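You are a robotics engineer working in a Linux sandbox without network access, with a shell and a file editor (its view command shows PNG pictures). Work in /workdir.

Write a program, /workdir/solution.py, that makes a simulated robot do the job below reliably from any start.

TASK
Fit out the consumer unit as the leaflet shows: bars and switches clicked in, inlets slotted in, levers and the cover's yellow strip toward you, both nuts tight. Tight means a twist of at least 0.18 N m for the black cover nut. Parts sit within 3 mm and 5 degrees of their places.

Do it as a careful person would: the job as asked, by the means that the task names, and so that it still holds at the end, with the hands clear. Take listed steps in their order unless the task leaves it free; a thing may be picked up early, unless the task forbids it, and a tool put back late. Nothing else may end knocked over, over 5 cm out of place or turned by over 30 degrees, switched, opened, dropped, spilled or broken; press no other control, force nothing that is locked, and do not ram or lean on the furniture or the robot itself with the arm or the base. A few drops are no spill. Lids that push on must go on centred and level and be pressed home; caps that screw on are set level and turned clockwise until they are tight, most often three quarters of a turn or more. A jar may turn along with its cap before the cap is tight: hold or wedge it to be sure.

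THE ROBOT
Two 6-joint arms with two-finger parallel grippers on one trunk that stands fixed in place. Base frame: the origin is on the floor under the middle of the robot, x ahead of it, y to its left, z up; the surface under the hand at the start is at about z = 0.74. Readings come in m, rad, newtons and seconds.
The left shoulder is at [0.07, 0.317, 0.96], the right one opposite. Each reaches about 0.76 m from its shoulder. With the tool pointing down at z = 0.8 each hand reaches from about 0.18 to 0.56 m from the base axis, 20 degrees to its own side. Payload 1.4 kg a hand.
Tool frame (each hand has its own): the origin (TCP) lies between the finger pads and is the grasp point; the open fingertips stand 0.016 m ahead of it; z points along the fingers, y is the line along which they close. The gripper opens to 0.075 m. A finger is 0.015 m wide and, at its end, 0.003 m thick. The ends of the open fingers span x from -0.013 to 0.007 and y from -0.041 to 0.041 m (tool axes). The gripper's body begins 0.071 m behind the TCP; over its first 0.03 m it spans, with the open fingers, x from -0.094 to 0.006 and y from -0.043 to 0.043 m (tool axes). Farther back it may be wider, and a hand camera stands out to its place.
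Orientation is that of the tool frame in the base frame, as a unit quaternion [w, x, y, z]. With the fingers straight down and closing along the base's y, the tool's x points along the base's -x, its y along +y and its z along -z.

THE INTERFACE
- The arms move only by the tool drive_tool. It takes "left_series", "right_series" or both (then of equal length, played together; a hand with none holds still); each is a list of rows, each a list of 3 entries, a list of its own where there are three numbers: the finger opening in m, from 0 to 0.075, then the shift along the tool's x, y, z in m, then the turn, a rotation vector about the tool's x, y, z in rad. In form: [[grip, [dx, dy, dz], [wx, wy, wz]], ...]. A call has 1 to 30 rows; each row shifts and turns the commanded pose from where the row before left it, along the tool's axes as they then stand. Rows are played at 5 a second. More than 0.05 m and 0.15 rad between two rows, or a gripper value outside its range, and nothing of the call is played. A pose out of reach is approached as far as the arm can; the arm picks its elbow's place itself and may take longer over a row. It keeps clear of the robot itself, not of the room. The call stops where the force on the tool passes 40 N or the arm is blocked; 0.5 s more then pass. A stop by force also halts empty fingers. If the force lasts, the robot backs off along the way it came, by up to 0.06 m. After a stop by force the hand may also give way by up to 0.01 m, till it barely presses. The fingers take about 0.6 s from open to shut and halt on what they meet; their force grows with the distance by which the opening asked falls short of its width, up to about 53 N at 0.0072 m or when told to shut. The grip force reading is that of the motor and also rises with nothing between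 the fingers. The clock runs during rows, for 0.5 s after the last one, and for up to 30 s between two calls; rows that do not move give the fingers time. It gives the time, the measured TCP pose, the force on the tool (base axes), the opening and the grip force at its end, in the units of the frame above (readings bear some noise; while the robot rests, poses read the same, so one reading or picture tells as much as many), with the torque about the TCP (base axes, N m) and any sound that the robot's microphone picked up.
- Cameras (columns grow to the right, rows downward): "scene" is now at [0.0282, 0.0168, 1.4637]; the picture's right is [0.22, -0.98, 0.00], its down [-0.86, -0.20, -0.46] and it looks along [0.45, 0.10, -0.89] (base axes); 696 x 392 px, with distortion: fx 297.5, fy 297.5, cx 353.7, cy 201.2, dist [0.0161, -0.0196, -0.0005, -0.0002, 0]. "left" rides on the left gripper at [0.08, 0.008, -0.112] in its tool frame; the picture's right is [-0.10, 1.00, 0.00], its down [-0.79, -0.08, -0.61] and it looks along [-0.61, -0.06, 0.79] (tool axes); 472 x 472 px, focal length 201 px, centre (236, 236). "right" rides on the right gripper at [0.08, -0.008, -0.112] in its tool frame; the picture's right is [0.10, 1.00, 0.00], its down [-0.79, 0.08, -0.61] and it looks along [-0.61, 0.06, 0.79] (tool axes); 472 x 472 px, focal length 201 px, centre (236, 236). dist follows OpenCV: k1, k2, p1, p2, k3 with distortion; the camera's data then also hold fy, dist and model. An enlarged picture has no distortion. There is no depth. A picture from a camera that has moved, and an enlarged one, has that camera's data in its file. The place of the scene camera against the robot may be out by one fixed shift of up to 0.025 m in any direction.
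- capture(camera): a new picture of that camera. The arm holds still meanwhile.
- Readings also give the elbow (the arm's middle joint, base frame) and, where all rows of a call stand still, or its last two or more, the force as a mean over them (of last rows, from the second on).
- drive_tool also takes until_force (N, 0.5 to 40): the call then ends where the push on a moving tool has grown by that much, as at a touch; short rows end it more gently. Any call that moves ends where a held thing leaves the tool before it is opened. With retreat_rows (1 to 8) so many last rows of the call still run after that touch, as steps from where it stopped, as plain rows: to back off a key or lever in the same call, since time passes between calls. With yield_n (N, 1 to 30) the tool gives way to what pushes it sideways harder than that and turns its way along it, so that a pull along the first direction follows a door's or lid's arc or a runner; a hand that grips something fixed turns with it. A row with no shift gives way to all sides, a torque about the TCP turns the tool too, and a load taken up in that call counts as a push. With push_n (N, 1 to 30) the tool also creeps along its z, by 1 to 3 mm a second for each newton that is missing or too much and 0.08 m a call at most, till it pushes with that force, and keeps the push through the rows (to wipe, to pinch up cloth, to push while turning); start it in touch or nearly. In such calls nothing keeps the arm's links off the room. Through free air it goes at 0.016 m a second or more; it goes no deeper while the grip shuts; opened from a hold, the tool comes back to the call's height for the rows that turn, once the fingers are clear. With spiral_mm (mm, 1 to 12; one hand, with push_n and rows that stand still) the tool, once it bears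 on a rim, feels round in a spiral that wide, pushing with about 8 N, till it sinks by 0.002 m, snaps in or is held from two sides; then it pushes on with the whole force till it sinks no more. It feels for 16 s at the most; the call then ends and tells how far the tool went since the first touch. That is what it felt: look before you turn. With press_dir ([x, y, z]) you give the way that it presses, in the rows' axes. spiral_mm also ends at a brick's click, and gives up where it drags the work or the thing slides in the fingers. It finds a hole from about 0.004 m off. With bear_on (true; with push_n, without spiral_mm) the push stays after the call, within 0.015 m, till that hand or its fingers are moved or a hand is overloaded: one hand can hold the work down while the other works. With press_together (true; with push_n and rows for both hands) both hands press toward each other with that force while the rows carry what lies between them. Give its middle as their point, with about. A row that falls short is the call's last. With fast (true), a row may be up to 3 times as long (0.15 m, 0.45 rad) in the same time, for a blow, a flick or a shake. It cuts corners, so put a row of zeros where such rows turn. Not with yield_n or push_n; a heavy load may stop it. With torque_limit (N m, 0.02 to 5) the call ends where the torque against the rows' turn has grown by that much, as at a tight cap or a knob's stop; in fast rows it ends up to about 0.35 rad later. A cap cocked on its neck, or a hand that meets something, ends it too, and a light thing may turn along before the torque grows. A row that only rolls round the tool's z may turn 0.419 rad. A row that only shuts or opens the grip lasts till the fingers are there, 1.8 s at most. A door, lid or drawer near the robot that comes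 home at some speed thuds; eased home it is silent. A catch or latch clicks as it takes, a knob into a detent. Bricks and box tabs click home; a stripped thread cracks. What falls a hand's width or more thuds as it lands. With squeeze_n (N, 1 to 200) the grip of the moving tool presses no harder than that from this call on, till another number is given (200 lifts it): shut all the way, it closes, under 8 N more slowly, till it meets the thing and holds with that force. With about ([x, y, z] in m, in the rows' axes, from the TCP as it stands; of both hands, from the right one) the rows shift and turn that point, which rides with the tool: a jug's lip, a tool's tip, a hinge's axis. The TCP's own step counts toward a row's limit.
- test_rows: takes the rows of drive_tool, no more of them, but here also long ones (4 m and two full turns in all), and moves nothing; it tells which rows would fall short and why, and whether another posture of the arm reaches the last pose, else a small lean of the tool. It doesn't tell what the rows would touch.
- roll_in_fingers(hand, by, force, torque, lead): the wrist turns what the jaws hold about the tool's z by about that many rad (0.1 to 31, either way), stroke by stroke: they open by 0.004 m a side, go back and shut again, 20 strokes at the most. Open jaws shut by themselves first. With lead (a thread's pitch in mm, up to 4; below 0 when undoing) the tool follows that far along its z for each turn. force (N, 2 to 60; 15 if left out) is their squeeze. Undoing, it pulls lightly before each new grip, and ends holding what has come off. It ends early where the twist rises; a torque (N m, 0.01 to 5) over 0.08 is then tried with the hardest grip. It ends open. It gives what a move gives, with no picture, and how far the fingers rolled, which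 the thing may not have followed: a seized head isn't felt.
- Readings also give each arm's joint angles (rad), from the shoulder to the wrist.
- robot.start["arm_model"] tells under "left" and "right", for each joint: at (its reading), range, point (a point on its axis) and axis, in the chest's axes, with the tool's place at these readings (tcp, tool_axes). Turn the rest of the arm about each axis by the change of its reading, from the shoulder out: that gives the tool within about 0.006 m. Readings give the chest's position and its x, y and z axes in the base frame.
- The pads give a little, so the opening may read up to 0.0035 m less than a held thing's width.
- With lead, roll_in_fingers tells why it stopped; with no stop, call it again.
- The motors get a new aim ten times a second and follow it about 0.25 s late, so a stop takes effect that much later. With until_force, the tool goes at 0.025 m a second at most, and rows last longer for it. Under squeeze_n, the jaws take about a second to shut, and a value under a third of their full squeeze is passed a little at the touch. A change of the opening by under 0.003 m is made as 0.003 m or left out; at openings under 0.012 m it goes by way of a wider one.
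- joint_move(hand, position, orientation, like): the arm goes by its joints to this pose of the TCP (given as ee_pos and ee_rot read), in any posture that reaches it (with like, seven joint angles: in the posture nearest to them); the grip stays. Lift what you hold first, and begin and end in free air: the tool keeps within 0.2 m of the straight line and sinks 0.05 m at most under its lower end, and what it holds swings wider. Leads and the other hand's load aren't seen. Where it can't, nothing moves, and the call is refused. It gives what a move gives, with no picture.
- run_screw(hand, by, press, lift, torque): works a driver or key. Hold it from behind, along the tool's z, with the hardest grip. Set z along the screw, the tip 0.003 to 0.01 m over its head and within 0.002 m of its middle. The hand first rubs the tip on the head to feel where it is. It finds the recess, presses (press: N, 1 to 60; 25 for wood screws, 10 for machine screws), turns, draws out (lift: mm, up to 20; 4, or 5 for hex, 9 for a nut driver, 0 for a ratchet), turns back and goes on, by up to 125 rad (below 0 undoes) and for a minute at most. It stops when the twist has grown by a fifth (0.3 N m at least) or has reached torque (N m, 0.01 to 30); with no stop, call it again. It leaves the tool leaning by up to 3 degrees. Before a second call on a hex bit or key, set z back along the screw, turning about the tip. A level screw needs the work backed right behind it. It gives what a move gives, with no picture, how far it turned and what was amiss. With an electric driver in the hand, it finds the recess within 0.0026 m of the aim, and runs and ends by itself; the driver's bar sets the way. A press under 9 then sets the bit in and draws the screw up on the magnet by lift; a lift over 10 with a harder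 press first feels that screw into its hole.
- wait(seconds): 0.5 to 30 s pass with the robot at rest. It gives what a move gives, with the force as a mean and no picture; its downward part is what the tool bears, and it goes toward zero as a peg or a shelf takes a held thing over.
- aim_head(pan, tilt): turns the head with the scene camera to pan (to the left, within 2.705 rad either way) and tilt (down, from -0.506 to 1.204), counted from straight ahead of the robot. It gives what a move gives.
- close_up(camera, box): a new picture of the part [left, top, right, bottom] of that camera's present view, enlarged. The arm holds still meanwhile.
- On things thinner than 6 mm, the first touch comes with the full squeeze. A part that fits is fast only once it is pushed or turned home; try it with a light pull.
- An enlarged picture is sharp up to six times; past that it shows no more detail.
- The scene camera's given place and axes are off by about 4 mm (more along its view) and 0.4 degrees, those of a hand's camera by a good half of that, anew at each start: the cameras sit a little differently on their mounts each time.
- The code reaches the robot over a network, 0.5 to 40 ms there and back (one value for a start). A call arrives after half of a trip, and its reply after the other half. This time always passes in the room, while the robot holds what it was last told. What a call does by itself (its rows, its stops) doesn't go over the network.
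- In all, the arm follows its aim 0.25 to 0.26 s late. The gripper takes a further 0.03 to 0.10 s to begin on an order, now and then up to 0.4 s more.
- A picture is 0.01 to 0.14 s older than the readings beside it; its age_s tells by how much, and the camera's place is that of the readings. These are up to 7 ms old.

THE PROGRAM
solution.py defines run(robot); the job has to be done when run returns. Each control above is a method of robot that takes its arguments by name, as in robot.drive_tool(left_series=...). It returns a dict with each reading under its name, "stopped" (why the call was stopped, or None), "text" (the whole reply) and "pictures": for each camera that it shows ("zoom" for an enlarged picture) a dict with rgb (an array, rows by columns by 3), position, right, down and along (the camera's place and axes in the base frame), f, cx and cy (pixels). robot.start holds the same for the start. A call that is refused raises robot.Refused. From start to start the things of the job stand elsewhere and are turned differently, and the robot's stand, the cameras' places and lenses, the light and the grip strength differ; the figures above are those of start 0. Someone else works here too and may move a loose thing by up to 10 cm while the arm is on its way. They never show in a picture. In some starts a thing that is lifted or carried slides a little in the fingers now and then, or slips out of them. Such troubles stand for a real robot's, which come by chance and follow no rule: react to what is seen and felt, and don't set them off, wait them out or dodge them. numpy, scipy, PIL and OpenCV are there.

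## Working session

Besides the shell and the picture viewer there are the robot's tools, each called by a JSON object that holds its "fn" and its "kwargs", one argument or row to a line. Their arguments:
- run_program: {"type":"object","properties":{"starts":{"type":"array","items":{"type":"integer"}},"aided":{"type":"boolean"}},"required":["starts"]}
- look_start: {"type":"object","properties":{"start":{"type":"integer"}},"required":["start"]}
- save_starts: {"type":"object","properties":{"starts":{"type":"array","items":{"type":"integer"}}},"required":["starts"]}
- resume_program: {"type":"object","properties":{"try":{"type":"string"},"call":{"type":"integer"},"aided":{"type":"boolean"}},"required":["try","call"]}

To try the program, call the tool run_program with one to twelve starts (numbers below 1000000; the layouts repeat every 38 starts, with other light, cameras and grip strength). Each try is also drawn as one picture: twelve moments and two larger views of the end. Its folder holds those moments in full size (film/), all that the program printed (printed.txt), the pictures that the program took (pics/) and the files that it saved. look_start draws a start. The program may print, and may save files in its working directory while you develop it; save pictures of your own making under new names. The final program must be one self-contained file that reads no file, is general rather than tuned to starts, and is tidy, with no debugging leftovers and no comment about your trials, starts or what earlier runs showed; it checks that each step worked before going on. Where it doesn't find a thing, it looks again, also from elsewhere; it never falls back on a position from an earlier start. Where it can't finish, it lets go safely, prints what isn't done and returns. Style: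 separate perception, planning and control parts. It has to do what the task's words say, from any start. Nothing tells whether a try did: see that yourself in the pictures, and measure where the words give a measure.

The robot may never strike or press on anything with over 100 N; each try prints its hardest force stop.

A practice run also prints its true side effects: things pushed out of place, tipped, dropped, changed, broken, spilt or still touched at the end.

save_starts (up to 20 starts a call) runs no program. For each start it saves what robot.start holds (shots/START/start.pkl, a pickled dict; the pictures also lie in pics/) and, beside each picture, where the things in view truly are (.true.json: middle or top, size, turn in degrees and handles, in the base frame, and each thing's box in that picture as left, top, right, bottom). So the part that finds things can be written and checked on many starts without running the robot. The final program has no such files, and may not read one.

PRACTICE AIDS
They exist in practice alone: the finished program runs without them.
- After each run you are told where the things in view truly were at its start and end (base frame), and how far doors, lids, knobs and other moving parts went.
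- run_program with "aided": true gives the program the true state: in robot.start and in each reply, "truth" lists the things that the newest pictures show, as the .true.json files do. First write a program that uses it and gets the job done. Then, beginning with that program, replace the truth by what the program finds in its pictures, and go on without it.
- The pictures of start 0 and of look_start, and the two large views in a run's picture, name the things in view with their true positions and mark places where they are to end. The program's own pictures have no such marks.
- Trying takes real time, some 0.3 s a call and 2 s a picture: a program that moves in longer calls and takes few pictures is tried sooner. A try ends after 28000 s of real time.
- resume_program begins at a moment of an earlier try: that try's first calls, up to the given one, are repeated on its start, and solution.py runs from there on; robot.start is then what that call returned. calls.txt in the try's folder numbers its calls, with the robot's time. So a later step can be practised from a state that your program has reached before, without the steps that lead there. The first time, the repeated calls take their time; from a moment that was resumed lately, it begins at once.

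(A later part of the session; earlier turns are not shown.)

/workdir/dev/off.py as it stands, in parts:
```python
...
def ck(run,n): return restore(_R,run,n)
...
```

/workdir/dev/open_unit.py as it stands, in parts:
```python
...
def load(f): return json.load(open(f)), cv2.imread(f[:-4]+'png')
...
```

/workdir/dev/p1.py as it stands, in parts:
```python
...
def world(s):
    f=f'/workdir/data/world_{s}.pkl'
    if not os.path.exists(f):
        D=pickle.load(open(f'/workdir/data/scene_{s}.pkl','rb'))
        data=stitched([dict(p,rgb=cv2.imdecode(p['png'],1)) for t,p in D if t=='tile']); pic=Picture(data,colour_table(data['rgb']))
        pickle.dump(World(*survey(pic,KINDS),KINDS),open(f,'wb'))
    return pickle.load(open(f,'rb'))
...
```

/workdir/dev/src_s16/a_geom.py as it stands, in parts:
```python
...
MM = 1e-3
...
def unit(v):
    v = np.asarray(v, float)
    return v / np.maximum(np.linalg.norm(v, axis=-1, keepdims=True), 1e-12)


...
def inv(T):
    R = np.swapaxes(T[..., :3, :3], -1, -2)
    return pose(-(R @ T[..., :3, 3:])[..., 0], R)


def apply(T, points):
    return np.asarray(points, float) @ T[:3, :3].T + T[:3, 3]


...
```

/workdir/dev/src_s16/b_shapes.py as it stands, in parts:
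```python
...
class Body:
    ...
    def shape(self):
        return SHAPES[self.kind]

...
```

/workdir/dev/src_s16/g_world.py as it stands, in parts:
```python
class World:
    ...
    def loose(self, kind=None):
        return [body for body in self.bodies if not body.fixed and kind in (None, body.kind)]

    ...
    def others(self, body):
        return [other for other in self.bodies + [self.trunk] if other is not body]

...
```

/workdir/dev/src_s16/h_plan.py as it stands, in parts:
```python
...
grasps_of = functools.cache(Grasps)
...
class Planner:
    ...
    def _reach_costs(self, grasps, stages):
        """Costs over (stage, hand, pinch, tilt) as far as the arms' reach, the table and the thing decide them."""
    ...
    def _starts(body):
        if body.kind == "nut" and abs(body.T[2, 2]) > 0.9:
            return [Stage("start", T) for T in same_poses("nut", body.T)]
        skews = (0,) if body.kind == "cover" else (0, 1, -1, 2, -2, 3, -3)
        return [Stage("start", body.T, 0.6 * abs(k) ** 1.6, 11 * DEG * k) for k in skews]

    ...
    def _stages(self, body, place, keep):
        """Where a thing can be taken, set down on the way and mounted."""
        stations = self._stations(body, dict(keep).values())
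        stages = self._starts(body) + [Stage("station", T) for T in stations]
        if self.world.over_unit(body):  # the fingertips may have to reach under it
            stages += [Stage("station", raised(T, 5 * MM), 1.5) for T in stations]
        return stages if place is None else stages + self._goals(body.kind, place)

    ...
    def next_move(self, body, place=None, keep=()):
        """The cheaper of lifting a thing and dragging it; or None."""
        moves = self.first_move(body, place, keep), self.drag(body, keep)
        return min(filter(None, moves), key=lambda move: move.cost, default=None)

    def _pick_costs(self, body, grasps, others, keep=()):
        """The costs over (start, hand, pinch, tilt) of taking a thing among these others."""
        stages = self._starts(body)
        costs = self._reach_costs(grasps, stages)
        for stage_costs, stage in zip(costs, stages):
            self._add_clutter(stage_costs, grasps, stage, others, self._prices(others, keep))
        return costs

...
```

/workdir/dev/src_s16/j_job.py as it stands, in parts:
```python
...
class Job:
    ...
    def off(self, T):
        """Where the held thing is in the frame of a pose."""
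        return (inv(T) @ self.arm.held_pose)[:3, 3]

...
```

```bash
cd /workdir/dev; sed -n 1,432p src/h_plan.py
```

```text
# ======================================================================================
# Planning: grasps, set-downs and ways
# ======================================================================================

PAD = np.array([-1, 0, 8]) * MM  # the point of the tool that is put on a pinch
OPEN, FINGER_GAP = 0.075, 6 * MM
FINGER_OUTLINE = np.vstack([np.linspace((tip, 0, 16), (root, 0, -34), 51) for tip, root in ((6.5, 6.5), (-5, -54))]) * MM


def mirrored(*points):
    return sorted({(sx * x, sy * y, z) for x, y, z in points for sx in SIDES for sy in SIDES})


def pinches(kind):
    """Where a thing can be held: closing axis, width, points (mm), cost to carry and to mount it so."""
    never = np.inf
    if kind in SWITCHES:
        width, aside = (17.7, 2.5) if kind == "breaker" else (35.7, 7)
        return [(EY, 44.2, [(0, 0, 56)], 0, 0), (EY, 44.2, [(0, 0, 59)], 0.05, 0.05),
                (EY, 44.2, mirrored((aside, 0, 59)), 0.1, 0.1), (EY, 44.2, [(aside + 2.5, 0, 59)], 0.15, 0.15),
                (EY, 44.2, [(aside + 2.5, 0, 62)], 0.25, 0.25), (EY, 44.2, mirrored((width / 2 - 2, 0, 59)), 0.7, never),
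                (EX, width, [(0, 0, 48)], 0.1, never), (EX, width, mirrored((0, 28, 35)), 0.4, never),
                (EZ, 44, mirrored((aside, 36, 22)), 0.5, never)]
    if kind in BARS:
        return [(EY, 13, [(0, 0, 12)], 0, 0), (EY, 13, [(0, 0, 14.5)], 0.1, 0.1),
                (EX, 60, mirrored((0, 3.5, 11)), 0.05, never), (EX, 60, mirrored((0, 4.5, 14)), 0.15, never),
                (EX, 60, mirrored((0, 6, 14)), 0.3, never), (EX, 60, [(0, 0, 16.5)], 0.3, 0.8),
                (EZ, 26, mirrored((0, 3.5, 13)), 0.2, never), (EZ, 26, mirrored((14, 6, 13)), 0.4, never)]
    if kind == "inlet":
        return [(EY, 14.8, [(0, 0, 22)], 0, 0), (EY, 14.8, [(0, 0, 29)], 0.1, 0.1),
                (EX, 44, [(0, 0, 24)], 0.2, never), (EX, 44, [(0, 0, 35), (0, 0, 37.5)], 0.35, 0.1),
                (EX, 44, mirrored((0, 2.5, 24), (0, 5, 26)), 0.3, never), (EZ, 36, mirrored((0, 2.5, 18)), 0.2, never)]
    if kind == "nut":
        return [(EX, 24, [(0, 0, 21)], 0, 0), (EX, 24, mirrored((0, 0, 15), (0, 2.5, 23)), 0.3, never)]
    return [(EY, 52.8, mirrored((x, 0, z)), cost + x / 70, cost + x / 70)
            for x in (0, 20, 40, 70) for z, cost in ((43, 0), (45.5, 0.2), (47, 0.4))]


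def pulls(kind):
    """Pinches at the very edge of a lying bar or switch, good enough to drag it: at its foot, an end or its top."""
    if kind in BARS:
        sites = ((EX, 60, (0, 7, -2)), (EX, 56, (0, 7, 25)), (EZ, 25, (27, 7, 12.5)))
        return [(axis, width, mirrored(point), 0.5, np.inf) for axis, width, point in sites]
    sites = ((EY, 23.2, 29.4, -5, 0.2), (EZ, 44, 39, 22, 0), (EY, 44.2, 0, 64, 0))
    return [(axis, width, mirrored((SHAPES[kind].high[0] / MM - depth, y, z)), cost + 2 / depth, np.inf)
            for axis, width, y, z, cost in sites for depth in (3, 9)]


class Grasps:
    """All grasps of one kind of thing, as arrays over (pinch and side, tilt)."""

    def __init__(self, kind, places=pinches, step=5):
        poses, rest, tilts = [], [], np.arange(0, 360, step) * DEG
        for axis, width, points, carry, mount in places(kind):
            for point, side in itertools.product(points, SIDES):
                across = np.roll(axis, 1)
                R = rot(tilts[:, None] * axis) @ np.column_stack([np.cross(side * axis, across), side * axis, across])
                poses.append(pose(np.array(point) * MM - R @ PAD, R))
                rest.append((width * MM, carry, mount))
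        self.T, self.shape = np.array(poses), SHAPES[kind]
        self.width, carry, self.mount_cost = np.repeat(np.array(rest).T[..., None], len(tilts), 2)
        self.cost = np.where(self.fit_round(self.T, opening_for(self.width)), carry, np.inf)
        if kind in SWITCHES and kind != "main switch":  # the fingers should not rub the nose of the neighbour on the left
            x, _, z = np.moveaxis(apply_each(self.T, FINGER_OUTLINE), -1, 0)
            beyond = np.where(z < 66 * MM, -x - SHAPES[kind].high[0], -MM).max(-1) / MM
            self.mount_cost = self.mount_cost + 0.15 * (beyond + 1) + 0.6 * np.maximum(beyond - 4, 0)

    def fit_round(self, tools, opening):
        """Whether the open gripper keeps clear of the thing, at these poses in the thing's frame."""
        return (self.shape.distance(gripper_points(tools, opening), 0.04) - GRIPPER[:, 3]).min(-1) > 1.4 * MM


grasps_of = functools.cache(Grasps)


def gripper_spheres():
    """Spheres that fill the shut gripper: centre, radius, and the side to which each opens."""
    rows = [(88, 0, -123, 17, 0)] + [(x, 0, -122, 9, 0) for x in (0, 20, 40, 60)]
    rows += [(-44, 0, z, 30, 0) for z in (-100, -130, -160)] + [(-83, 0, -98, 15, 0)]
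    rows += [(x, y, -76, 12, 0) for x in (-82, -57, -31, -6) for y in (-33, -11, 11, 33)]
    for side in SIDES:
        rows += [(x, side * y, z, 2, side) for x, z in ((-92, -54), (4, -54), (-44, -65)) for y in (6, 18, 30)]
        for z in (14.6, 10, 5, -1, -8, -16, -25, -35, -48):
            back = np.interp(-z, (-16, 34, 48), (-5, -54, -78))
            radius = np.interp(-z, (-16, 10, 52), (1.3, 4, 13))
            count = int(np.ceil((6.5 - back) / (radius + 6))) + 1
            rows += [(x, side * radius, z, radius, side) for x in np.linspace(back + 1.4 * radius, 6.5 - radius, count)]
    return np.array(rows) * (MM, MM, MM, MM, 1)


GRIPPER = gripper_spheres()
TIPS = GRIPPER[:, 2] > -0.02


def gripper_points(T, opening):
    local = GRIPPER[:, :3] + (np.asarray(opening)[..., None] / 2 * GRIPPER[:, 4])[..., None] * EY
    return apply_each(T, local)


def hand_points(kinematics, T, opening):
    centres = gripper_points(T, opening)
    centres[:, :5] += kinematics.camera_skew * GRIPPER[:5, :1] * T[:, None, :3, 1]
    return centres


def arm_spheres(model, q, opening):
    """Centres and radii, margins included, of spheres round gripper, wrist and forearm."""
    joints, axes, T = model.rough_chain(q)
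    wrist = [joints[:, 4] + s * axes[:, 4] for s in (0, 0.035, 0.07)]
    forearm = [joints[:, 3] + s * (joints[:, 2] - joints[:, 3]) for s in (0, 0.2, 0.4)]
    centres = np.concatenate([hand_points(model.kinematics, T, opening), np.stack(wrist + forearm, 1)], 1)
    return centres, np.r_[GRIPPER[:, 3] + 0.03 * np.linalg.norm(GRIPPER[:, :3] - 2 * PAD, axis=1), [0.048] * 6]


def room_to_itself(kinematics, q, opening, load=np.zeros((0, 3))):
    """How far hand and load keep from the upper arm, and the hand from the trunk as the robot reckons it, less a margin."""
    joints, _, T = kinematics.chain(q)
    centres = hand_points(kinematics, T, opening)
    upper, offsets = joints[:, 2:3] - joints[:, 1:2], np.concatenate([centres, apply_each(T, load)], 1) - joints[:, 1:2]
    along = np.clip((offsets * upper).sum(2, keepdims=True) / kinematics.UPPER ** 2, -0.3, 1)
    to_arm = (np.linalg.norm(offsets - along * upper, axis=2) - np.r_[GRIPPER[:, 3], [0.01] * len(load)]).min(1) - 0.05
    radii = GRIPPER[:, 3] + 0.026 * (np.arange(len(GRIPPER)) == 0)
    return np.minimum(to_arm, slack(centres, radii, [Body("trunk", np.eye(4))], 0.04)[:, 0]) - 7 * MM


def slack(centres, radii, bodies, far=0.03):
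    """For each set of spheres, its distance from each body, up to `far`."""
    result = np.full((len(centres), len(bodies)), far)
    points, radii = centres.reshape(-1, 3), np.broadcast_to(radii, centres.shape[:2]).ravel()
    (x, y, z), reach = np.ascontiguousarray(points.T), radii + far
    for k, body in enumerate(bodies):
        middle, half = body.middle, np.abs(body.T[:3, :3]) @ (body.shape.high - body.shape.middle)
        close = np.flatnonzero(np.abs(y - middle[1]) < half[1] + reach)
        close = close[(np.abs(x[close] - middle[0]) < half[0] + reach[close]) & (z[close] < middle[2] + half[2] + reach[close])]
        if len(close):
            distance = body.shape.distance(apply(inv(body.T), points[close]), reach[close]) - radii[close]
            np.minimum.at(result[:, k], close // centres.shape[1], distance)
    return result


def skewed(tools, angle):
    """Tool poses turned about the upright through their pads."""
    R = rot(angle * EZ) @ tools[..., :3, :3]
    return pose(tools[..., :3, 3] + (tools[..., :3, :3] - R) @ PAD, R)


def opening_for(width, skew=0):
    return np.minimum(width + 2 * FINGER_GAP + 0.07 * abs(skew), OPEN)


# A pose of a thing along its way. With a skew, the fingers come at an angle and turn the thing as they shut.
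Stage = collections.namedtuple("Stage", "role T price skew", defaults=(0, 0))
Move = collections.namedtuple("Move", "cost aim grasp hand width skew source pick place target blockers")


class Planner:
    """Finds the cheapest chain of grasps and set-downs that brings a thing to its place."""
    LIFT = 0.06
    LEAST_ROOM = 0.07
    BLOCKER_COST = 2.5
    LEANS = {0: 0, 1: 0.15, -1: 0.15, 2: 0.5, -2: 0.5}  # steps of tilt at which a thing may be let go, and their costs

    def __init__(self, world, models):
        self.world, self.models = world, models
        self.shunned = []  # hands and tool poses that have failed

    def free_spots(self, body, waiting=(), count=6):
        """Roomy places on the table, well apart, within easy reach and clear of the moves that are waiting."""
        x, y = np.mgrid[0.235:0.62:0.015, -0.66:0.67:0.015].reshape(2, -1)
        spots = np.column_stack([x, y, np.full_like(x, TABLE_Z)])
        need = 0.1 if body.kind == "cover" else body.shape.radius
        room = slack(spots[:, None], 0.0, self.world.others(body), need + 0.08).min(1) - need
        inside = self.world.inside_table(spots) - need
        room = np.minimum(room, 3 * (inside - 0.01))
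        reach = np.array([np.linalg.norm(spots[:, :2] - m.kinematics.root[:2], axis=1) for m in self.models.values()])
        usable = (room > 8 * MM) & (reach.min(0) < 0.52)
        for move in waiting:
            model = self.models[move.hand]
            centres, radii = arm_spheres(model, model.rough_joints(np.array([move.pick, move.place]))[0], np.full(2, OPEN))
            beside = np.linalg.norm((spots[:, None, None] - centres)[..., :2], axis=3) > radii + need + 0.02
            usable &= (beside | (centres[..., 2] - radii > TABLE_Z + 0.09)).all((1, 2))
        strain = np.maximum(np.abs(reach - 0.38) - 0.06, 0)
        merit, chosen = room + 0.7 * np.minimum(inside, 0.1) - 0.05 * np.linalg.norm(spots - body.middle, axis=1), []
        for cost in itertools.islice(itertools.cycle((strain[0], strain[1], strain.sum(0))), count):
            worth = np.where(usable, merit - cost, -np.inf)
            if worth.max() > -np.inf:
                chosen.append(spots[worth.argmax()])
                usable &= np.linalg.norm(spots - chosen[-1], axis=1) > 0.07
        return chosen

    def _stations(self, body, waiting):
        """Poses in which the thing could be set down on the way: upright, or on the side toward which it lies."""
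        x, y, z = body.T[2, :3]
        side = np.copysign(EX, x) if abs(x) > abs(y) and body.kind != "inlet" else np.copysign(EY, y)
        ups = [EZ] if z > 0.8 else [EZ, FALLEN_UPS["nut"][1] if body.kind == "nut" else side]
        return [resting(body.kind, up, x, y, yaw) for x, y, _ in self.free_spots(body, waiting)
                for up in ups for yaw in np.arange(0, 360, 20) * DEG]

    def _strain(self, hand, tools):
        """What it costs an arm to take these poses; infinite where it cannot."""
        model = self.models[hand]
        (q, room), (_, above) = (model.reach(raised(tools, z)) for z in (0, self.LIFT))
        room, bend = np.min([room, above, 1.25 - np.abs(q[..., 4])], 0), model.kinematics.bend(q)
        cost = 0.3 * (1 + tools[..., 2, 2]) + 0.5 * np.exp(-np.abs(room) / 0.12) + np.exp(-(bend / 0.55) ** 2)
        return np.where(room > self.LEAST_ROOM, cost, np.inf)

    def _reach_costs(self, grasps, stages):
        """Costs over (stage, hand, pinch, tilt) as far as the arms' reach, the table and the thing decide them."""
        costs = np.full((len(stages), len(HANDS)) + grasps.cost.shape, np.inf, np.float32)
        poses = np.array([stage.T for stage in stages])
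        sorts = np.array([(stage.skew, stage.price, *stage.T[2].round(4)) for stage in stages])
        for sort in np.unique(sorts, axis=0):
            rows = np.flatnonzero((sorts == sort).all(1))
            T = skewed(poses[rows[0]] @ grasps.T, sort[0])
            level = (np.abs(T[..., 2, 1]) < 0.35) & (T[..., 2, 2] < -0.2) & np.isfinite(grasps.cost)
            low = gripper_points(T[level], grasps.width[level])[..., 2] - GRIPPER[:, 3] + 0.04 * (GRIPPER[:, 2] - 0.016)
            clear = low.min(1) > TABLE_Z + MM
            if sort[0]:
                clear &= grasps.fit_round(inv(poses[rows[0]]) @ T[level], opening_for(grasps.width[level], sort[0]))
            pinch, tilt = np.argwhere(level)[clear].T
            tools = skewed(poses[rows, None] @ grasps.T[pinch, tilt], sort[0])
            for h, hand in enumerate(HANDS):
                costs[rows[:, None], h, pinch, tilt] = sort[1] + grasps.cost[pinch, tilt] / 2 + self._strain(hand, tools)
        return costs

    def _slack(self, hand, tools, opening, bodies):
        """The room between the arm and each body; the last is the trunk, which overhangs the table."""
        model = self.models[hand]
        q, above = (model.rough_joints(shifted(tools, z * EZ))[0] for z in (0, self.LIFT))
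        gaps = slack(*arm_spheres(model, q, opening), bodies, 0.012)
        for joints in (q, (q + above) / 2, above) * int(tools[:, 0, 3].min() < 0.38):
            gaps[:, -1] = np.minimum(gaps[:, -1], room_to_itself(model.kinematics, joints, opening))
        return gaps

    def _grasp_slack(self, hand, stage, grasps, widths, bodies):
        """The same for grasps at a stage; where a thing is taken, nothing may be caught between the fingers either."""
        tools, opening = skewed(stage.T @ grasps, stage.skew), opening_for(widths, stage.skew)
        gaps = self._slack(hand, tools, opening, bodies)
        for narrower in (widths + 2 * MM, (widths + opening) / 2) * (stage.role == "start"):
            gaps = np.minimum(gaps, slack(gripper_points(tools, narrower)[:, TIPS], GRIPPER[TIPS, 3], bodies, 0.012))
        return gaps

    def _add_clutter(self, costs, grasps, stage, bodies, prices):
        """Adds to one stage's costs what it takes to pass close by bodies or to move them away."""
        for h, hand in enumerate(HANDS):
            open_ = np.isfinite(costs[h])
            if open_.any():
                gaps = self._grasp_slack(hand, stage, grasps.T[open_], grasps.width[open_], bodies)
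                costs[h][open_] += np.where(gaps < MM, prices, 0).sum(1) + 0.4 * np.exp(-np.abs(gaps).min(1) / (3 * MM))

    @staticmethod
    def _starts(body):
        if body.kind == "nut" and abs(body.T[2, 2]) > 0.9:
            return [Stage("start", T) for T in same_poses("nut", body.T)]
        skews = (0,) if body.kind == "cover" else (0, 1, -1, 2, -2, 3, -3)
        return [Stage("start", body.T, 0.6 * abs(k) ** 1.6, 11 * DEG * k) for k in skews]

    @staticmethod
    def _goals(kind, place):
        """Where a part can be let go. To gain reach it may be high or lean toward the robot; it then settles."""
        options = [(np.eye(4), 0)]
        if kind == "inlet":
            options += [(pose(drop * MM * EZ), 0.06 * drop) for drop in (6, 12)]
        for lean in (3, 6, 9, 11, 13, 15, 17) * (kind in SWITCHES):
            T = turned(np.eye(4), lean * DEG * EX, (0, -25 * MM, 3 * MM))
            skid = 0.3 * MM * max(lean - 7, 0)  # of the front foot, as the switch tips upright
            rise = max(-2 * MM - apply(T, -40 * MM * EY)[2], 0)
            options.append((shifted(T, (0, skid, rise)), 0.3 + 0.06 * lean + 0.15 * max(lean - 10, 0)))
        for lean in range(2, 16) if kind == "cover" else ():
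            T = turned(np.eye(4), lean * DEG * EX, (COVER_TOP - 2.5) * MM * EZ)
            rise = -apply(T, -95 * MM * EY)[2] - (COVER_SEAT - RIM) * MM
            options.append((shifted(T, (0, -0.55 * max(rise - STUD_FREE * MM, 0), rise)), 0.1 * lean + 0.02 * lean ** 2))
        return [Stage("goal", seat @ T, price) for seat in same_poses(kind, place) for T, price in options]

    @staticmethod
    def _slant_costs(kind, grasps):
        """A slanted hand presses badly, and its camera then sees a nut's bore or an inlet's length badly."""
        slant = 1 + grasps.T[..., 2, 2]
        unseen = 12 * np.maximum(slant - 0.1, 0) * (grasps.width < 0.03) * (kind in ("inlet", "nut"))
        return (2.5 if kind in LATCHING else 1) * slant + 4 * np.maximum(slant - 0.18, 0) + unseen

    def _stages(self, body, place, keep):
        """Where a thing can be taken, set down on the way and mounted."""
        stations = self._stations(body, dict(keep).values())
        stages = self._starts(body) + [Stage("station", T) for T in stations]
        if self.world.over_unit(body):  # the fingertips may have to reach under it
            stages += [Stage("station", raised(T, 5 * MM), 1.5) for T in stations]
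        return stages if place is None else stages + self._goals(body.kind, place)

    def _prices(self, bodies, keep):
        """What it costs to move each of these bodies out of the way."""
        return np.array([np.inf if body.fixed or body in keep or body.kind == "cover" else self.BLOCKER_COST for body in bodies])

    def _shun(self, costs, grasps, stages):
        """Adds to the costs of the grasps that are like those which have failed."""
        for (hand, tool), (node, stage) in itertools.product(self.shunned, enumerate(stages)):
            if np.linalg.norm(stage.T[:3, 3] - tool[:3, 3]) < 0.09:
                tools = skewed(stage.T @ grasps.T, stage.skew)
                alike = np.einsum("ij,...ij", tool[:3, :3], tools[..., :3, :3]) > 2.9
                costs[node, HANDS.index(hand)] += 0.6 * alike * (np.linalg.norm(tools[..., :3, 3] - tool[:3, 3], axis=-1) < 0.02)

    def next_move(self, body, place=None, keep=()):
        """The cheaper of lifting a thing and dragging it; or None."""
        moves = self.first_move(body, place, keep), self.drag(body, keep)
        return min(filter(None, moves), key=lambda move: move.cost, default=None)

    def _pick_costs(self, body, grasps, others, keep=()):
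        """The costs over (start, hand, pinch, tilt) of taking a thing among these others."""
        stages = self._starts(body)
        costs = self._reach_costs(grasps, stages)
        for stage_costs, stage in zip(costs, stages):
            self._add_clutter(stage_costs, grasps, stage, others, self._prices(others, keep))
        return costs

    def hemmed_in(self, part, place):
        """The loose things that would be much harder to take once a part is in its place."""
        now = [body for body in self.world.others(None) if body.fixed]
        mounted = Body(part.kind, place)

        def cost(body, others):
            return self._pick_costs(body, grasps_of(body.kind), others, others).min()

        return [body for body in near(mounted, self.world.loose(), 0.12)
                if body is not part and cost(body, [mounted] + now) > cost(body, now) + 1]

    def drag(self, body, keep):
        """A move that pulls a far, lying bar or switch nearer; or None."""
        homes = np.array([(self.models[hand].kinematics.root - body.middle) * (1, 1, 0) for hand in HANDS])
        lying = abs(body.T[2, int(body.kind in BARS)]) > 0.9
        if body.kind not in LATCHING or not lying or np.linalg.norm(homes, axis=1).min() < 0.58:
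            return None
        grasps, others, stages = grasps_of(body.kind, pulls, 2), self.world.others(body), self._starts(body)
        costs, prices = self._pick_costs(body, grasps, others, keep), self._prices(others, keep)
        self._shun(costs, grasps, stages)
        node, h, pinch, tilt = np.unravel_index(costs.argmin(), costs.shape)
        pick, width = skewed(body.T @ grasps.T[pinch, tilt], stages[node].skew), grasps.width[pinch, tilt]
        opening, aim, best = opening_for(width, stages[node].skew), min(np.linalg.norm(homes[h]) - 0.05, 0.61), None
        for length, angle in itertools.product((0.03, 0.06, 0.09), np.arange(-45, 46, 15) * DEG):
            shifts = np.linspace(0, rot(angle * EZ) @ unit(homes[h]) * length, 5)[1:]
            gaps = np.minimum(self._slack(HANDS[h], shifted(pick, shifts), np.full(4, opening), others),
                              slack(apply(body.T, body.shape.points) + shifts[:, None], 3 * MM, others)).min(0)
            miss = abs(np.linalg.norm(homes[h] - shifts[-1]) - aim)
            cost = 4.3 + costs.min() + prices[gaps < MM].sum() + 10 * miss + 0.3 * abs(angle)
            if cost < (best.cost if best else np.inf):
                blockers = list(itertools.compress(others, gaps < MM))
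                best = Move(cost, "drag", (h, pinch, tilt), HANDS[h], width, stages[node].skew, body.T, pick,
                            shifted(pick, shifts[-1]), shifted(body.T, shifts[-1]), blockers)
        return best

    def first_move(self, body, place=None, keep=(), grasp=None):
        """The first move toward a place in the unit, or else out of the way; `keep` maps things to their waiting moves."""
        grasps, others, stages = grasps_of(body.kind), self.world.others(body), self._stages(body, place, keep)
        role, costs = np.array([stage.role for stage in stages]), self._reach_costs(grasps, stages)
        costs[role == "goal"] += grasps.mount_cost + self._slant_costs(body.kind, grasps)
        self._shun(costs, grasps, stages)
        if grasp:
            costs[role == "start"] = np.inf
            costs[(0,) + grasp] = 0
        checked = np.zeros(len(stages), bool)
        checked[0] = bool(grasp)
        while True:
            cost, chain, (h, pinch, tilt) = self._cheapest(costs, role, "station" if place is None else "goal")
            if not np.isfinite(cost):
                return None
            if checked[chain].all():
                break
            for node in set(chain) - set(np.flatnonzero(checked)):
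                stage = stages[node]
                prices = self._prices(others, others if stage.role == "station" else keep)
                self._add_clutter(costs[node], grasps, stage, others, prices)
                if stage.role == "station" and not self.world.has_room(body, stage.T):
                    costs[node] = np.inf
                checked[node] = True
        source, target = stages[chain[0]], stages[chain[1]]
        pick, width = skewed(source.T @ grasps.T[pinch, tilt], source.skew), grasps.width[pinch, tilt]
        aim = "mount" if target.role == "goal" else "set down"
        leans = {0: 0} if aim == "mount" else self.LEANS
        lean = min(leans, key=lambda k: costs[chain[1], h, pinch].take(tilt + k, mode="wrap") + leans[k])
        holds = grasps.T[pinch].take([[tilt], [tilt + lean]], 0, mode="wrap")
        gaps = [self._grasp_slack(HANDS[h], stage, hold, width[None], others)[0] for stage, hold in zip((source, target), holds)]
        blockers = list(itertools.compress(others, np.min(gaps, 0) < MM))
        return Move(cost, aim, (h, pinch, tilt), HANDS[h], width, source.skew, source.T, pick,
                    target.T @ holds[1, 0], target.T, blockers)

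    def poke(self, point):
        """A hand and a pose in which its shut fingertips bear on a point from above; or None."""
        yaw, tilt = np.mgrid[0:360:10, -44:45:4].reshape(2, -1, 1) * DEG
        R = rot(yaw * EZ) @ rot((np.pi + tilt) * EY)
        corner = np.where(R[:, 2, :1] < 0, (6.5, 0, 16), (-5, 0, 16)) * MM
        tools = pose(point - (R @ corner[..., None])[..., 0], R)
        costs = np.array([self._strain(hand, tools) + 4 * (1 + R[:, 2, 2]) + (tilt[:, 0] == 0) for hand in HANDS])
        for hand, row in zip(HANDS, costs):
            gaps = self._slack(hand, raised(tools, 2 * MM), np.zeros(len(tools)), self.world.others(None))
            row[gaps.min(1) < MM] = np.inf
        h, best = np.unravel_index(costs.argmin(), costs.shape)
        if np.isfinite(costs.min()):
            return HANDS[h], tools[best]

    def stroke(self, nut):
        """A hand, and the tool's poses in the nut's frame for a long clockwise stroke; or None."""
        grasps, others = grasps_of("nut"), self.world.others(nut)
        poses = np.array(same_poses("nut", nut.T))[::-1]
        stages = [Stage("goal", T) for T in poses]
        costs = self._reach_costs(grasps, stages) + grasps.mount_cost + 1 + grasps.T[..., 2, 2]
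        for stage_costs, stage in zip(costs, stages):
            self._add_clutter(stage_costs, grasps, stage, others, np.inf)
        counts = np.arange(3, 16)
        totals = np.array([sum(np.roll(costs, -k, 0) for k in range(count)) / count + 10 / (count - 1) for count in counts])
        length, first, h, pinch, tilt = np.unravel_index(totals.argmin(), totals.shape)
        if np.isfinite(totals.min()):
            return HANDS[h], inv(nut.T) @ np.roll(poses, -first, 0)[:counts[length]] @ grasps.T[pinch, tilt]

    def _cheapest(self, costs, role, aim):
        """The cost of the best chain, the poses along it, and its first grasp."""
        arrive = costs.copy()
        for lean, price in self.LEANS.items():
            np.minimum(arrive, np.roll(costs, -lean, -1) + price, arrive, where=(role == "station")[:, None, None, None])
        leave, arrive = costs.reshape(len(costs), -1), arrive.reshape(len(costs), -1)
        ends = np.where(role == aim, 0, np.inf).astype(np.float32)
        to_go = ends
        for _ in range(4):
            holding = arrive + np.where(role == "start", np.inf, to_go)[:, None]
            options = 1 + leave + holding.min(0)
            to_go = np.minimum(ends, options.min(1))
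        chain = [np.where(role == "start", to_go, np.inf).argmin()]
        while role[chain[-1]] != aim and np.isfinite(to_go[chain[-1]]):
            chain.append(holding[:, options[chain[-1]].argmin()].argmin())
        return to_go[chain[0]], chain, np.unravel_index(options[chain[0]].argmin(), costs.shape[1:])
```

```bash
cd /workdir/runs; for r in 060_start210 060_start211 060_start212; do echo == $r; n=$(grep -n DROP $r/log.txt | tail -1 | cut -d: -f1); tail -n +$n $r/log.txt | cut -c1-220 | head -30; done; grep -n -i "stop\|force" 060_start210/calls.txt | head; grep -n TROUBLE 060_start210/log.txt
```

```text
== 060_start210
2402 DROP nut (part 19) [7.0 0.0 0.0]
2403   CK 1164 drop
2403 TROUBLE released for practice
2411   found [('nut', array([ 568.3, -247.6,  753.2]), array([ 0.0,  0.0, -1.0]), (0.72, 84, 0.64))] #315
2411   CK 1178 move
2412 TROUBLE no nut is within reach
2417   found [] #316
2417   CK 1190 move
2417 TROUBLE no nut is within reach
2422   found [] #317
2422   CK 1202 move
2422 TROUBLE no nut is within reach
2427   found [] #318
2427   CK 1214 move
2427 TROUBLE no nut is within reach
2431   found [] #319
2431   CK 1226 move
2432 TROUBLE no nut is within reach
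2432 Traceback (most recent call last):
  File "solution.py", line 2735, in do
    if self.advance(step):
       ~~~~~~~~~~~~^^^^^^
  File "solution.py", line 2720, in advance
    self.fetch(step)
    ~~~~~~~~~~^^^^^^
  File "solution.py", line 2703, in fetch
    body, move = self.choose(step)
                 ~~~~~~~~~~~^^^^^^
  File "solution.py", line 2659, in choose
    raise Trouble("no %s is within reach" % (strays or [step])[0].kind)
== 060_start211
2199 DROP nut (part 18) [7.0 8.0 0.0]
2201   CK 1033 drop
2201 TROUBLE released for practice
2214   found [('nut', array([622.1,   9.8, 753.2]), array([ 0.0,  0.0, -1.0]), (0.8, 15, 0.96))] #317
2214   CK 1048 move
2215 nut (part 18) call 1048 nut [560.1 414.6 753.2] left 1.24 final tilt 25 24.00 skew 0 lean 0
2220   look #318 l (0.85,164)  corr [-0.1  0.0 -0.4] 0.0
2221   wood nut 0.25 445.20
2223   look #319 l (0.84,186)  corr [ 0.0 -0.1 -0.4] 0.0
2223   at [-0.2  0.3  0.7  0.0  0.0  0.0]
2227   look #320 l (0.76,172)  corr [0.0 0.0 0.0] 0.0 held (0.76,172)
2227   hold [ 0.2 -0.1 -0.7 -0.3  0.5  0.2] 23.60 w 0.10
2232   look #321 l (0.79,871)  corr [-0.4 -0.6  0.5] 0.1 held (0.74,172)
2234   look #322 l (0.79,856)  corr [-0.3 -0.6  0.3] 0.1 held (0.74,172)
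2234   CK 1062 hover
2236   hover [ 0.7 -0.8  0.9 -0.3 -0.1 -0.0]
2237   hover [ 0.2  0.5 -0.1  0.0 -0.0 -0.0]
2240   look #323 l (0.79,819)  corr [-0.3 -0.3  0.7] 0.1 held (0.67,169)
2240   seen [-0.5  0.4  1.7 -0.0  0.3  0.2] bend 1.11
2241   seat [-0.3  0.2 -0.6  0.0  0.1  0.1]
2244   look #324 l (0.76,871)  corr [-0.6  0.9 -0.9] 0.2
2244   sits 0.73 0.33
2244   CK 1070 move
2244 stroke left 10 tilt 25
2248   look #325 l (0.74,614)  corr [ 0.4 -0.1  0.0] 0.1
2250   look #326 l (0.72,545)  corr [-0.7 -0.3 -0.1] 0.1
2260   twist False 9 h 4.84 [ 0.9 -0.1 -0.4 -0.0  0.0 -0.5] [-4.6  1.6  1.1] 0.10 24.00
2264   look #327 l (0.74,542)  corr [-0.4  0.6  0.5] 0.2
2271   twist False 9 h 4.79 [ 0.2  0.2  0.2 -0.0 -0.3 -0.3] [-6.8  1.0 -0.1] 0.06 24.00
2276   look #328 l (0.72,544)  corr [-0.8  0.0  0.1] 0.2
== 060_start212
2258 DROP nut (part 19) [  7.0 -19.4   0.0]
2259   CK 1027 drop
2259 TROUBLE released for practice
2267   found [('nut', array([ 472.0, -341.6,  753.2]), array([ 0.0,  0.0, -1.0]), (0.87, 86, 0.7))] #302
2267   CK 1041 move
2267 TROUBLE no nut is within reach
2272   found [] #303
2272   CK 1053 move
2272 TROUBLE no nut is within reach
2277   found [] #304
2277   CK 1065 move
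2277 TROUBLE no nut is within reach
2282   found [] #305
2282   CK 1077 move
2282 TROUBLE no nut is within reach
2286   found [] #306
2286   CK 1089 move
2287 TROUBLE no nut is within reach
2287 Traceback (most recent call last):
  File "solution.py", line 2735, in do
    if self.advance(step):
       ~~~~~~~~~~~~^^^^^^
  File "solution.py", line 2720, in advance
    self.fetch(step)
    ~~~~~~~~~~^^^^^^
  File "solution.py", line 2703, in fetch
    body, move = self.choose(step)
                 ~~~~~~~~~~~^^^^^^
  File "solution.py", line 2659, in choose
    raise Trouble("no %s is within reach" % (strays or [step])[0].kind)
94: 242 TROUBLE released for practice
153: 411 TROUBLE the neutral bar is no longer where it was
492:1255 TROUBLE released for practice
608:1708 TROUBLE released for practice
731:2403 TROUBLE released for practice
734:2412 TROUBLE no nut is within reach
737:2417 TROUBLE no nut is within reach
740:2422 TROUBLE no nut is within reach
743:2427 TROUBLE no nut is within reach
746:2432 TROUBLE no nut is within reach
771:    say("TROUBLE", trouble); count_trouble(step)
```

```bash
cd /workdir/dev; sed -n 36,60p src/c_models.py; sed -n 108,126p src/c_models.py; ls /workdir/runs/060_start211 /workdir/runs/060_start211/film
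```

```text
    return Shape(solids, 1.2 * MM)


def inlet_shape():
    return Shape([box(17.3, 6.9, (0, 36), SLATE), box(22, 2, (0, 35), SLATE),
                  cylinder(0, 18, 11.5, (-7.4, 7.4), (190, 180, 170)).moved(turn=UPRIGHT_DISC)], 1.2 * MM)


def nut_shape():
    return Shape([cylinder(0, 0, 12.1, (12.5, 26.4), BLACK), cylinder(0, 0, 9, (0, 2.4), BLACK),
                  cylinder(0, 0, 6.7, (2.4, 12.5), BLACK), cylinder(0, 0, 2.75, (26.4, 26.5), SOOT, sides=8)], MM)


def cover_shape():
    """The cover with its window and the collar round it; the yellow strip lies toward -y."""
    plate, collar = (COVER_TOP - 2.5, COVER_TOP), (COVER_TOP, 46)
    solids = [box(111, (-60, -38), (COVER_TOP, COVER_TOP + 0.2), YELLOW), box(155, (-95, -92), (0, plate[0]), WHITE)]
    for s in SIDES:
        solids += [box(155, (23.5 * s, 95 * s), plate, WHITE), box((111 * s, 155 * s), 23.5, plate, WHITE),
                   box((112 * s, 155 * s), (92, 95), (0, plate[0]), WHITE), box((152 * s, 155 * s), 92, (0, plate[0]), WHITE),
                   box(113.9, (23.5 * s, 26.4 * s), collar, WHITE), box((111 * s, 113.9 * s), 23.5, collar, WHITE),
                   cylinder(POST_X * s, 0, 3.3, (COVER_TOP, COVER_TOP + 0.05), BLACK, sharp=False, sides=8)]
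    return Shape(solids, 2.5 * MM)


SWITCHES = WIDE_SWITCHES + ("breaker",)
SIDED = SWITCHES + ("cover",)  # these would also fit the wrong way round
LATCHING = BARS + SWITCHES
WEIGHTS = {"main switch": 2.0, "leakage switch": 2.0, "breaker": 1.1, "earth bar": 0.5, "neutral bar": 0.5,
           "inlet": 0.2, "nut": 0.1, "cover": 2.5}


def same_poses(kind, T):
    """The poses in which a thing looks and fits as in this one."""
    count = 24 if kind == "nut" else 2 if kind in BARS + ("inlet",) else 1
    return list(T @ pose(rotation=rot(np.arange(count)[:, None] * 2 * np.pi / count * EZ)))


def resting(kind, up, x=0.0, y=0.0, yaw=0.0):
    """The pose of a thing that rests on the table with this axis up and its middle over x, y."""
    shape = SHAPES[kind]
    R = rot(yaw * EZ) @ Rotation.align_vectors([EZ], [up])[0].as_matrix()
    middle = R @ shape.middle
    return pose((x - middle[0], y - middle[1], TABLE_Z - (shape.corners @ R[2]).min()), R)
/workdir/runs/060_start211:
calls.txt
ck
film
film.png
log.pkl
log.txt
pics
printed.txt
solution.py
v

/workdir/runs/060_start211/film:
00_0s.png
01_47s.png
02_107s.png
03_199s.png
04_316s.png
05_512s.png
06_716s.png
07_934s.png
08_1187s.png
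09_1506s.png
10_1858s.png
11_2238s.png
```

```bash
cd /workdir/dev; cat > an44.py <<'E'
exec(open('/workdir/dev/off.py').read())
for run in sys.argv[1:]:
    n=max(int(os.path.basename(f)[:-4]) for f in glob.glob('/workdir/runs/%s/ck/*'%run))
    job,step=ck(run,n)
    b=job.world.loose('nut')[0]; W=job.world; pl=job.planner
    print(run, apply(inv(W.unit.T),b.middle)/MM, b.middle/MM, b.T[2,:3].round(2).tolist())
    g=grasps_of(b.kind); st=pl._starts(b); o=W.others(b)
    c0=pl._reach_costs(g,st); c=pl._pick_costs(b,g,o)
    print(c0.min((0,1,3))); print(c.min((0,1,3)))
    print('start tilts', [sorted(set(np.argwhere(np.isfinite(c[:,:,p]))[:,2]*5)) for p in range(c.shape[2])][:2])
    stages=pl._stages(b,W.unit.T@step.place,())
    cs=pl._reach_costs(g,stages)
    role=np.array([s.role for s in stages]); up=np.array([s.T[2,2] for s in stages])
    for name,m in (('lying',(role=='station')&(up<0.9)),('upright',(role=='station')&(up>0.9)),('goal',role=='goal')):
        print(name,m.sum(),[[int(x) for x in sorted(set(np.argwhere(np.isfinite(cs[m][:,:,p]))[:,2]*5))] for p in range(c.shape[2])][:2])
    m=pl.next_move(b,W.unit.T@step.place); print(m and (m.cost,m.aim))
    m=pl.next_move(b); print(m and (m.cost,m.aim))
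E
python3 an44.py 060_start210 060_start211 060_start212 2>&1 | sed 's/np.int64(\([0-9]*\))/\1/g'; grep -n "TROUBLE\|DROP" ../runs/060_start211/log.txt | tail -9; grep -n -i "stopped\|stop " ../runs/060_start210/log.txt | head
```

```text
060_start210 [200.3  17.1  13.2] [ 568.3 -247.6  753.2] [0.0, 0.0, -1.0]
[inf inf inf inf 0.2 0.2 inf inf]
[inf inf inf inf 0.2 0.2 inf inf]
start tilts [[], []]
lying 108 [[160, 165, 170, 175, 180, 185, 190, 195, 200, 205, 210, 215, 220, 225, 230, 235, 240, 245], [145, 150, 155, 160, 165, 170, 175, 180, 185, 190, 195, 200, 205, 210, 215, 220, 225, 230, 235]]
upright 108 [[230, 235, 240, 245, 250, 255, 260, 265, 270, 275, 280, 285, 290, 295, 300, 305, 310, 315, 320], [220, 225, 230, 235, 240, 245, 250, 255, 260, 265, 270, 275, 280, 285, 290, 295, 300, 305, 310]]
goal 24 [[200, 205, 210, 215, 220, 225, 230, 235, 240, 245, 250, 255, 260, 265, 270, 275, 280, 285, 290, 295, 300, 305, 310, 315, 320, 325, 330, 335, 340, 345], [195, 200, 205, 210, 215, 220, 225, 230, 235, 240, 245, 250, 255, 260, 265, 270, 275, 280, 285, 290, 295, 300, 305, 310, 315, 320, 325, 330, 335, 340]]
None
None
060_start211 [-95.8 119.8  13.2] [622.1   9.8 753.2] [0.0, 0.0, -1.0]
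[inf inf inf inf 0.3 0.3 inf inf]
[inf inf inf inf inf inf inf inf]
start tilts [[], []]
lying 108 [[160, 165, 170, 175, 180, 185, 190, 195, 200, 205, 210, 215, 220, 225, 230, 235, 240, 245], [145, 150, 155, 160, 165, 170, 175, 180, 185, 190, 195, 200, 205, 210, 215, 220, 225, 230, 235]]
upright 108 [[230, 235, 240, 245, 250, 255, 260, 265, 270, 275, 280, 285, 290, 295, 300, 305, 310, 315, 320], [220, 225, 230, 235, 240, 245, 250, 255, 260, 265, 270, 275, 280, 285, 290, 295, 300, 305, 310]]
goal 24 [[205, 210, 215, 220, 225, 230, 235, 240, 245, 250, 255, 260, 265, 270, 275, 280, 285, 290, 295, 300, 305, 310, 315, 320, 325, 330, 335, 340, 345], [195, 200, 205, 210, 215, 220, 225, 230, 235, 240, 245, 250, 255, 260, 265, 270, 275, 280, 285, 290, 295, 300, 305, 310, 315, 320, 325, 330, 335]]
None
None
060_start212 [338.3  -3.6  13.2] [ 472.0 -341.6  753.2] [0.0, 0.0, -1.0]
[inf inf inf inf 0.2 0.2 inf inf]
[inf inf inf inf 0.2 0.2 inf inf]
start tilts [[], []]
lying 108 [[160, 165, 170, 175, 180, 185, 190, 195, 200, 205, 210, 215, 220, 225, 230, 235, 240, 245], [145, 150, 155, 160, 165, 170, 175, 180, 185, 190, 195, 200, 205, 210, 215, 220, 225, 230, 235]]
upright 108 [[230, 235, 240, 245, 250, 255, 260, 265, 270, 275, 280, 285, 290, 295, 300, 305, 310, 315, 320], [220, 225, 230, 235, 240, 245, 250, 255, 260, 265, 270, 275, 280, 285, 290, 295, 300, 305, 310]]
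goal 24 [[200, 205, 210, 215, 220, 225, 230, 235, 240, 245, 250, 255, 260, 265, 270, 275, 280, 285, 290, 295, 300, 305, 310, 315, 320, 325, 330, 335, 340, 345], [195, 200, 205, 210, 215, 220, 225, 230, 235, 240, 245, 250, 255, 260, 265, 270, 275, 280, 285, 290, 295, 300, 305, 310, 315, 320, 325, 330, 335, 340]]
None
None
662:2199 DROP nut (part 18) [7.0 8.0 0.0]
664:2201 TROUBLE released for practice
731:2498 TROUBLE no nut is within reach
734:2506 TROUBLE no nut is within reach
737:2511 TROUBLE no nut is within reach
740:2515 TROUBLE no nut is within reach
743:2520 TROUBLE no nut is within reach
746:2525 TROUBLE no nut is within reach
771:    say("TROUBLE", trouble); count_trouble(step)
365: 908    !! 552 drive_tool stopped in row 1 (left hand): the force on the tool passed its limit at 40 N (the readings are from after the stop); the commanded pose is now the measured one []
703:2352    !! 1121 drive_tool stopped in row 4 (left hand): the torque grew by the amount asked; the commanded pose is now the measured one []
706:2358    !! 1126 drive_tool stopped in row 4 (left hand): the torque grew by the amount asked; the commanded pose is now the measured one []
```

```bash
cd /workdir/dev; cat > an44.py <<'E'
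exec(open('/workdir/dev/off.py').read())
def rng(c): 
    out=[]
    for p in range(c.shape[2]):
        t=np.argwhere(np.isfinite(c[:,:,p]))[:,2]*5
        out.append((int(t.min()),int(t.max())) if len(t) else None)
    return out
for run in sys.argv[1:]:
    n=max(int(os.path.basename(f)[:-4]) for f in glob.glob('/workdir/runs/%s/ck/*'%run))
    job,step=ck(run,n)
    b=job.world.loose('nut')[0]; W=job.world; pl=job.planner
    print(run, apply(inv(W.unit.T),b.middle)/MM, b.middle/MM, b.T[2,:3].round(2).tolist())
    g=grasps_of(b.kind); st=pl._starts(b); o=W.others(b)
    c0=pl._reach_costs(g,st); c=pl._pick_costs(b,g,o)
    print('start', rng(c0),rng(c))
    stages=pl._stages(b,W.unit.T@step.place,())
    cs=pl._reach_costs(g,stages)
    role=np.array([s.role for s in stages]); up=np.array([s.T[2,2] for s in stages])
    for name,m in (('lying',(role=='station')&(up<0.9)),('upright',(role=='station')&(up>0.9)),('goal',role=='goal')):
        print(name,m.sum(),rng(cs[m]))
    m=pl.next_move(b,W.unit.T@step.place); print(m and (m.cost,m.aim,m.grasp,m.target[2]))
E
python3 an44.py 060_start210 060_start212 2>&1; cd ../runs; grep -l "slip\|left the" 0[4-5]*/printed.txt | wc -l; cat 04[5-9]*/printed.txt 05[0-7]*/printed.txt | grep Setback | sed 's/Setback at the [a-z ]*(part [0-9]*): //' | sort | uniq -c | sort -rn | head -30; sed -n 345,372p 060_start210/log.txt | cut -c1-200
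```

```text
060_start210 [200.3  17.1  13.2] [ 568.3 -247.6  753.2] [0.0, 0.0, -1.0]
start [None, None, None, None, (55, 140), (40, 125), None, None] [None, None, None, None, (55, 140), (40, 125), None, None]
lying 108 [(160, 245), (145, 235), (160, 245), (150, 235), (160, 245), (150, 235), (160, 250), (145, 235)]
upright 108 [(230, 320), (220, 310), (230, 325), (215, 310), (235, 320), (220, 305), (230, 325), (215, 310)]
goal 24 [(200, 345), (195, 340), (200, 345), (195, 340), (200, 340), (200, 340), (200, 345), (195, 340)]
None
060_start212 [338.3  -3.6  13.2] [ 472.0 -341.6  753.2] [0.0, 0.0, -1.0]
start [None, None, None, None, (55, 140), (40, 125), None, None] [None, None, None, None, (55, 140), (40, 125), None, None]
lying 108 [(160, 245), (145, 235), (160, 245), (150, 235), (160, 245), (150, 235), (160, 250), (145, 235)]
upright 108 [(230, 320), (220, 310), (230, 325), (215, 310), (235, 320), (220, 305), (230, 325), (215, 310)]
goal 24 [(200, 345), (195, 340), (200, 345), (195, 340), (200, 340), (200, 340), (200, 345), (195, 340)]
None
16
     22 the leakage switch is not where it should be.
     17 the main switch is not where it should be.
     15 no cover is within reach.
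      4 the right arm fell short: stopped in row 7 (right hand): the held thing left the tool; the commanded pose is now the measured one.
      4 the inlet does not go into its place.
      3 the neutral bar is not where it should be.
      3 the left arm fell short: stopped in row 7 (left hand): the held thing left the tool; the commanded pose is now the measured one.
      3 the fingers did not get round the leakage switch.
      3 a neutral bar is no longer where it was.
      2 the right arm fell short: stopped in row 6 (right hand): the held thing left the tool; the commanded pose is now the measured one.
      2 the left arm fell short: stopped in row 9 (left hand): the held thing left the tool; the commanded pose is now the measured one.
      2 the left arm fell short: stopped in row 6 (left hand): the held thing left the tool; the commanded pose is now the measured one.
      2 the fingers did not close on the neutral bar.
      2 the earth bar is not where it should be.
      2 the cover does not go into its place.
      2 a nut is no longer where it was.
      2 a main switch is no longer where it was.
      2 a leakage switch is no longer where it was.
      1 the left arm fell short: stopped in row 8 (left hand): the held thing left the tool; the commanded pose is now the measured one.
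      1 the left arm fell short: stopped in row 5 (left hand): the held thing left the tool; the commanded pose is now the measured one.
      1 the left arm fell short: stopped in row 22 (left hand): the held thing left the tool; the commanded pose is now the measured one.
      1 the fingers did not get round the earth bar.
      1 the fingers did not close on the nut.
      1 the fingers did not close on the inlet.
      1 the fingers did not close on the earth bar.
      1 the cover is not where it should be.
      1 the cover has not stayed in its place.
      1 something is in the way of the inlet.
      1 something is in the way of the breaker.
      1 a inlet is no longer where it was.
 856   latches lacking 0
 856   CK 523 move
 862 breaker (part 10) call 523 breaker [507.2 222.2 776.5] left 3.11 final tilt 30 44.20 skew 0 lean 9
 875   look #138 l (0.84,1125)  corr [ 0.1 -0.0  0.1] 0.1
 879   look #139 l (0.81,785)  corr [0.3 0.3 0.4] 0.1
 879   at [-0.2  0.0 -1.8 -0.4  0.2 -0.3]
 883   look #140 l (0.85,852)  corr [-0.3  0.3  0.2] 0.1 held (0.80,99)
 883   hold [-0.4 -0.2 -1.4 -0.1 -0.2  0.2] 43.90 w 0.87
 888   look #141 l (0.77,1590)  corr [-0.0  0.7  0.5] 0.1 held (0.84,80)
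 891   look #142 l (0.77,1676)  corr [-0.9 -0.5  1.2] 0.2 held (0.86,79)
 891   CK 541 hover
 894   hover [ 0.8  1.0 -0.5  0.1 -0.1  0.0]
 896   look #143 l (0.75,1786)  corr [ 1.1 -0.3 -0.5] 0.0 held (0.90,67)
 896   seen [ 1.2  3.0  4.0  0.2 -0.2  0.1] bend 0.52
 899   look #144 l (0.76,1799)  corr [-1.1 -0.4  0.3] 0.0 held (0.86,78)
 901   hover [ 0.5  1.4  2.1  0.2 -0.1 -0.1]
 903   hover [ 1.6  3.3  3.4  0.4 -0.3 -0.0]
 904   hover [ 0.7  0.7  0.6  0.1 -0.2 -0.1]
 907   look #145 l (0.75,1651)  corr [ 0.2 -0.6 -0.2] 0.1 held (0.88,56)
 907   seen [ 0.5 -1.0 -0.2 -0.4 -0.1 -0.2] bend 0.53
 908    !! 552 drive_tool stopped in row 1 (left hand): the force on the tool passed its limit at 40 N (the readings are from after the stop); the commanded pose is now the measured one []
 911   look #146 l (0.77,2011)  corr [-1.3 -0.1  0.5] 0.1
 911   sits 0.89 0.33
 911   CK 555 move
 923   look #147 r (0.82,1661)  corr [-0.3  0.5  0.1] 0.1
 923   poke right tilt 28
 927    !! 566 drive_tool heard: snap ['heard']
 927   pressed 15 [ 2.2  1.8 17.6] True
```

```bash
cd /workdir/runs; grep -H "left the tool" 0[3-5]*/printed.txt | sed 's/\/printed.txt:Setback at the / /; s/(part.*//' | tr '\n' ';'; echo; ls 060_start210/v | tail -6; ls 060_start210/pics | tail -4; python3 - <<'E'
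import cv2,glob,json,numpy as np
out=[]
for run,p in (('060_start210',(0.557,-0.242,0.752)),('060_start212',(0.472,-0.3416,0.753)),('060_start211',(0.622,0.0098,0.753))):
    fs=sorted(glob.glob('/workdir/runs/%s/pics/*_zoom.json'%run),key=lambda f:int(f.split('/')[-1].split('_')[0]))[-12:]
    best=None
    for f in fs:
        d=json.load(open(f)); v=np.array(p)-d['position']; z=v@d['along']; u=(d['cx']+d['f']*(v@d['right'])/z,d['cy']+d['f']*(v@d['down'])/z)
        im=cv2.imread(f[:-4]+'png'); m=min(u[0],u[1],im.shape[1]-u[0],im.shape[0]-u[1])
        if best is None or m>best[0]: best=(m,im,u)
    m,im,u=best; out.append(cv2.resize(cv2.getRectSubPix(im,(110,110),u),None,fx=3.5,fy=3.5,interpolation=cv2.INTER_CUBIC))
cv2.imwrite('/tmp/m.png',np.hstack(out))
E
```

```text
041_start44/printed.txt:Stopping: the left arm fell short: stopped in row 8 (left hand): the held thing left the tool; the commanded pose is now the measured one.;046_start100 main switch ;046_start96 breaker ;046_start97 breaker ;049_start81 breaker ;050_start109 breaker ;050_start111 earth bar ;050_start111 neutral bar ;050_start124 leakage switch ;050_start124 breaker ;050_start124 breaker ;050_start143 breaker ;055_start114 breaker ;056_start126 breaker ;057_start133 inlet ;057_start135 breaker ;057_start135 breaker ;058_start200 breaker ;058_start200 breaker ;058_start200 leakage switch ;059_start202 neutral bar ;059_start202 leakage switch ;059_start202 leakage switch ;059_start202 breaker ;059_start206 leakage switch ;
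314.jpg
315.jpg
316.jpg
317.jpg
318.jpg
319.jpg
998_zoom.json
998_zoom.png
999_zoom.json
999_zoom.png
```

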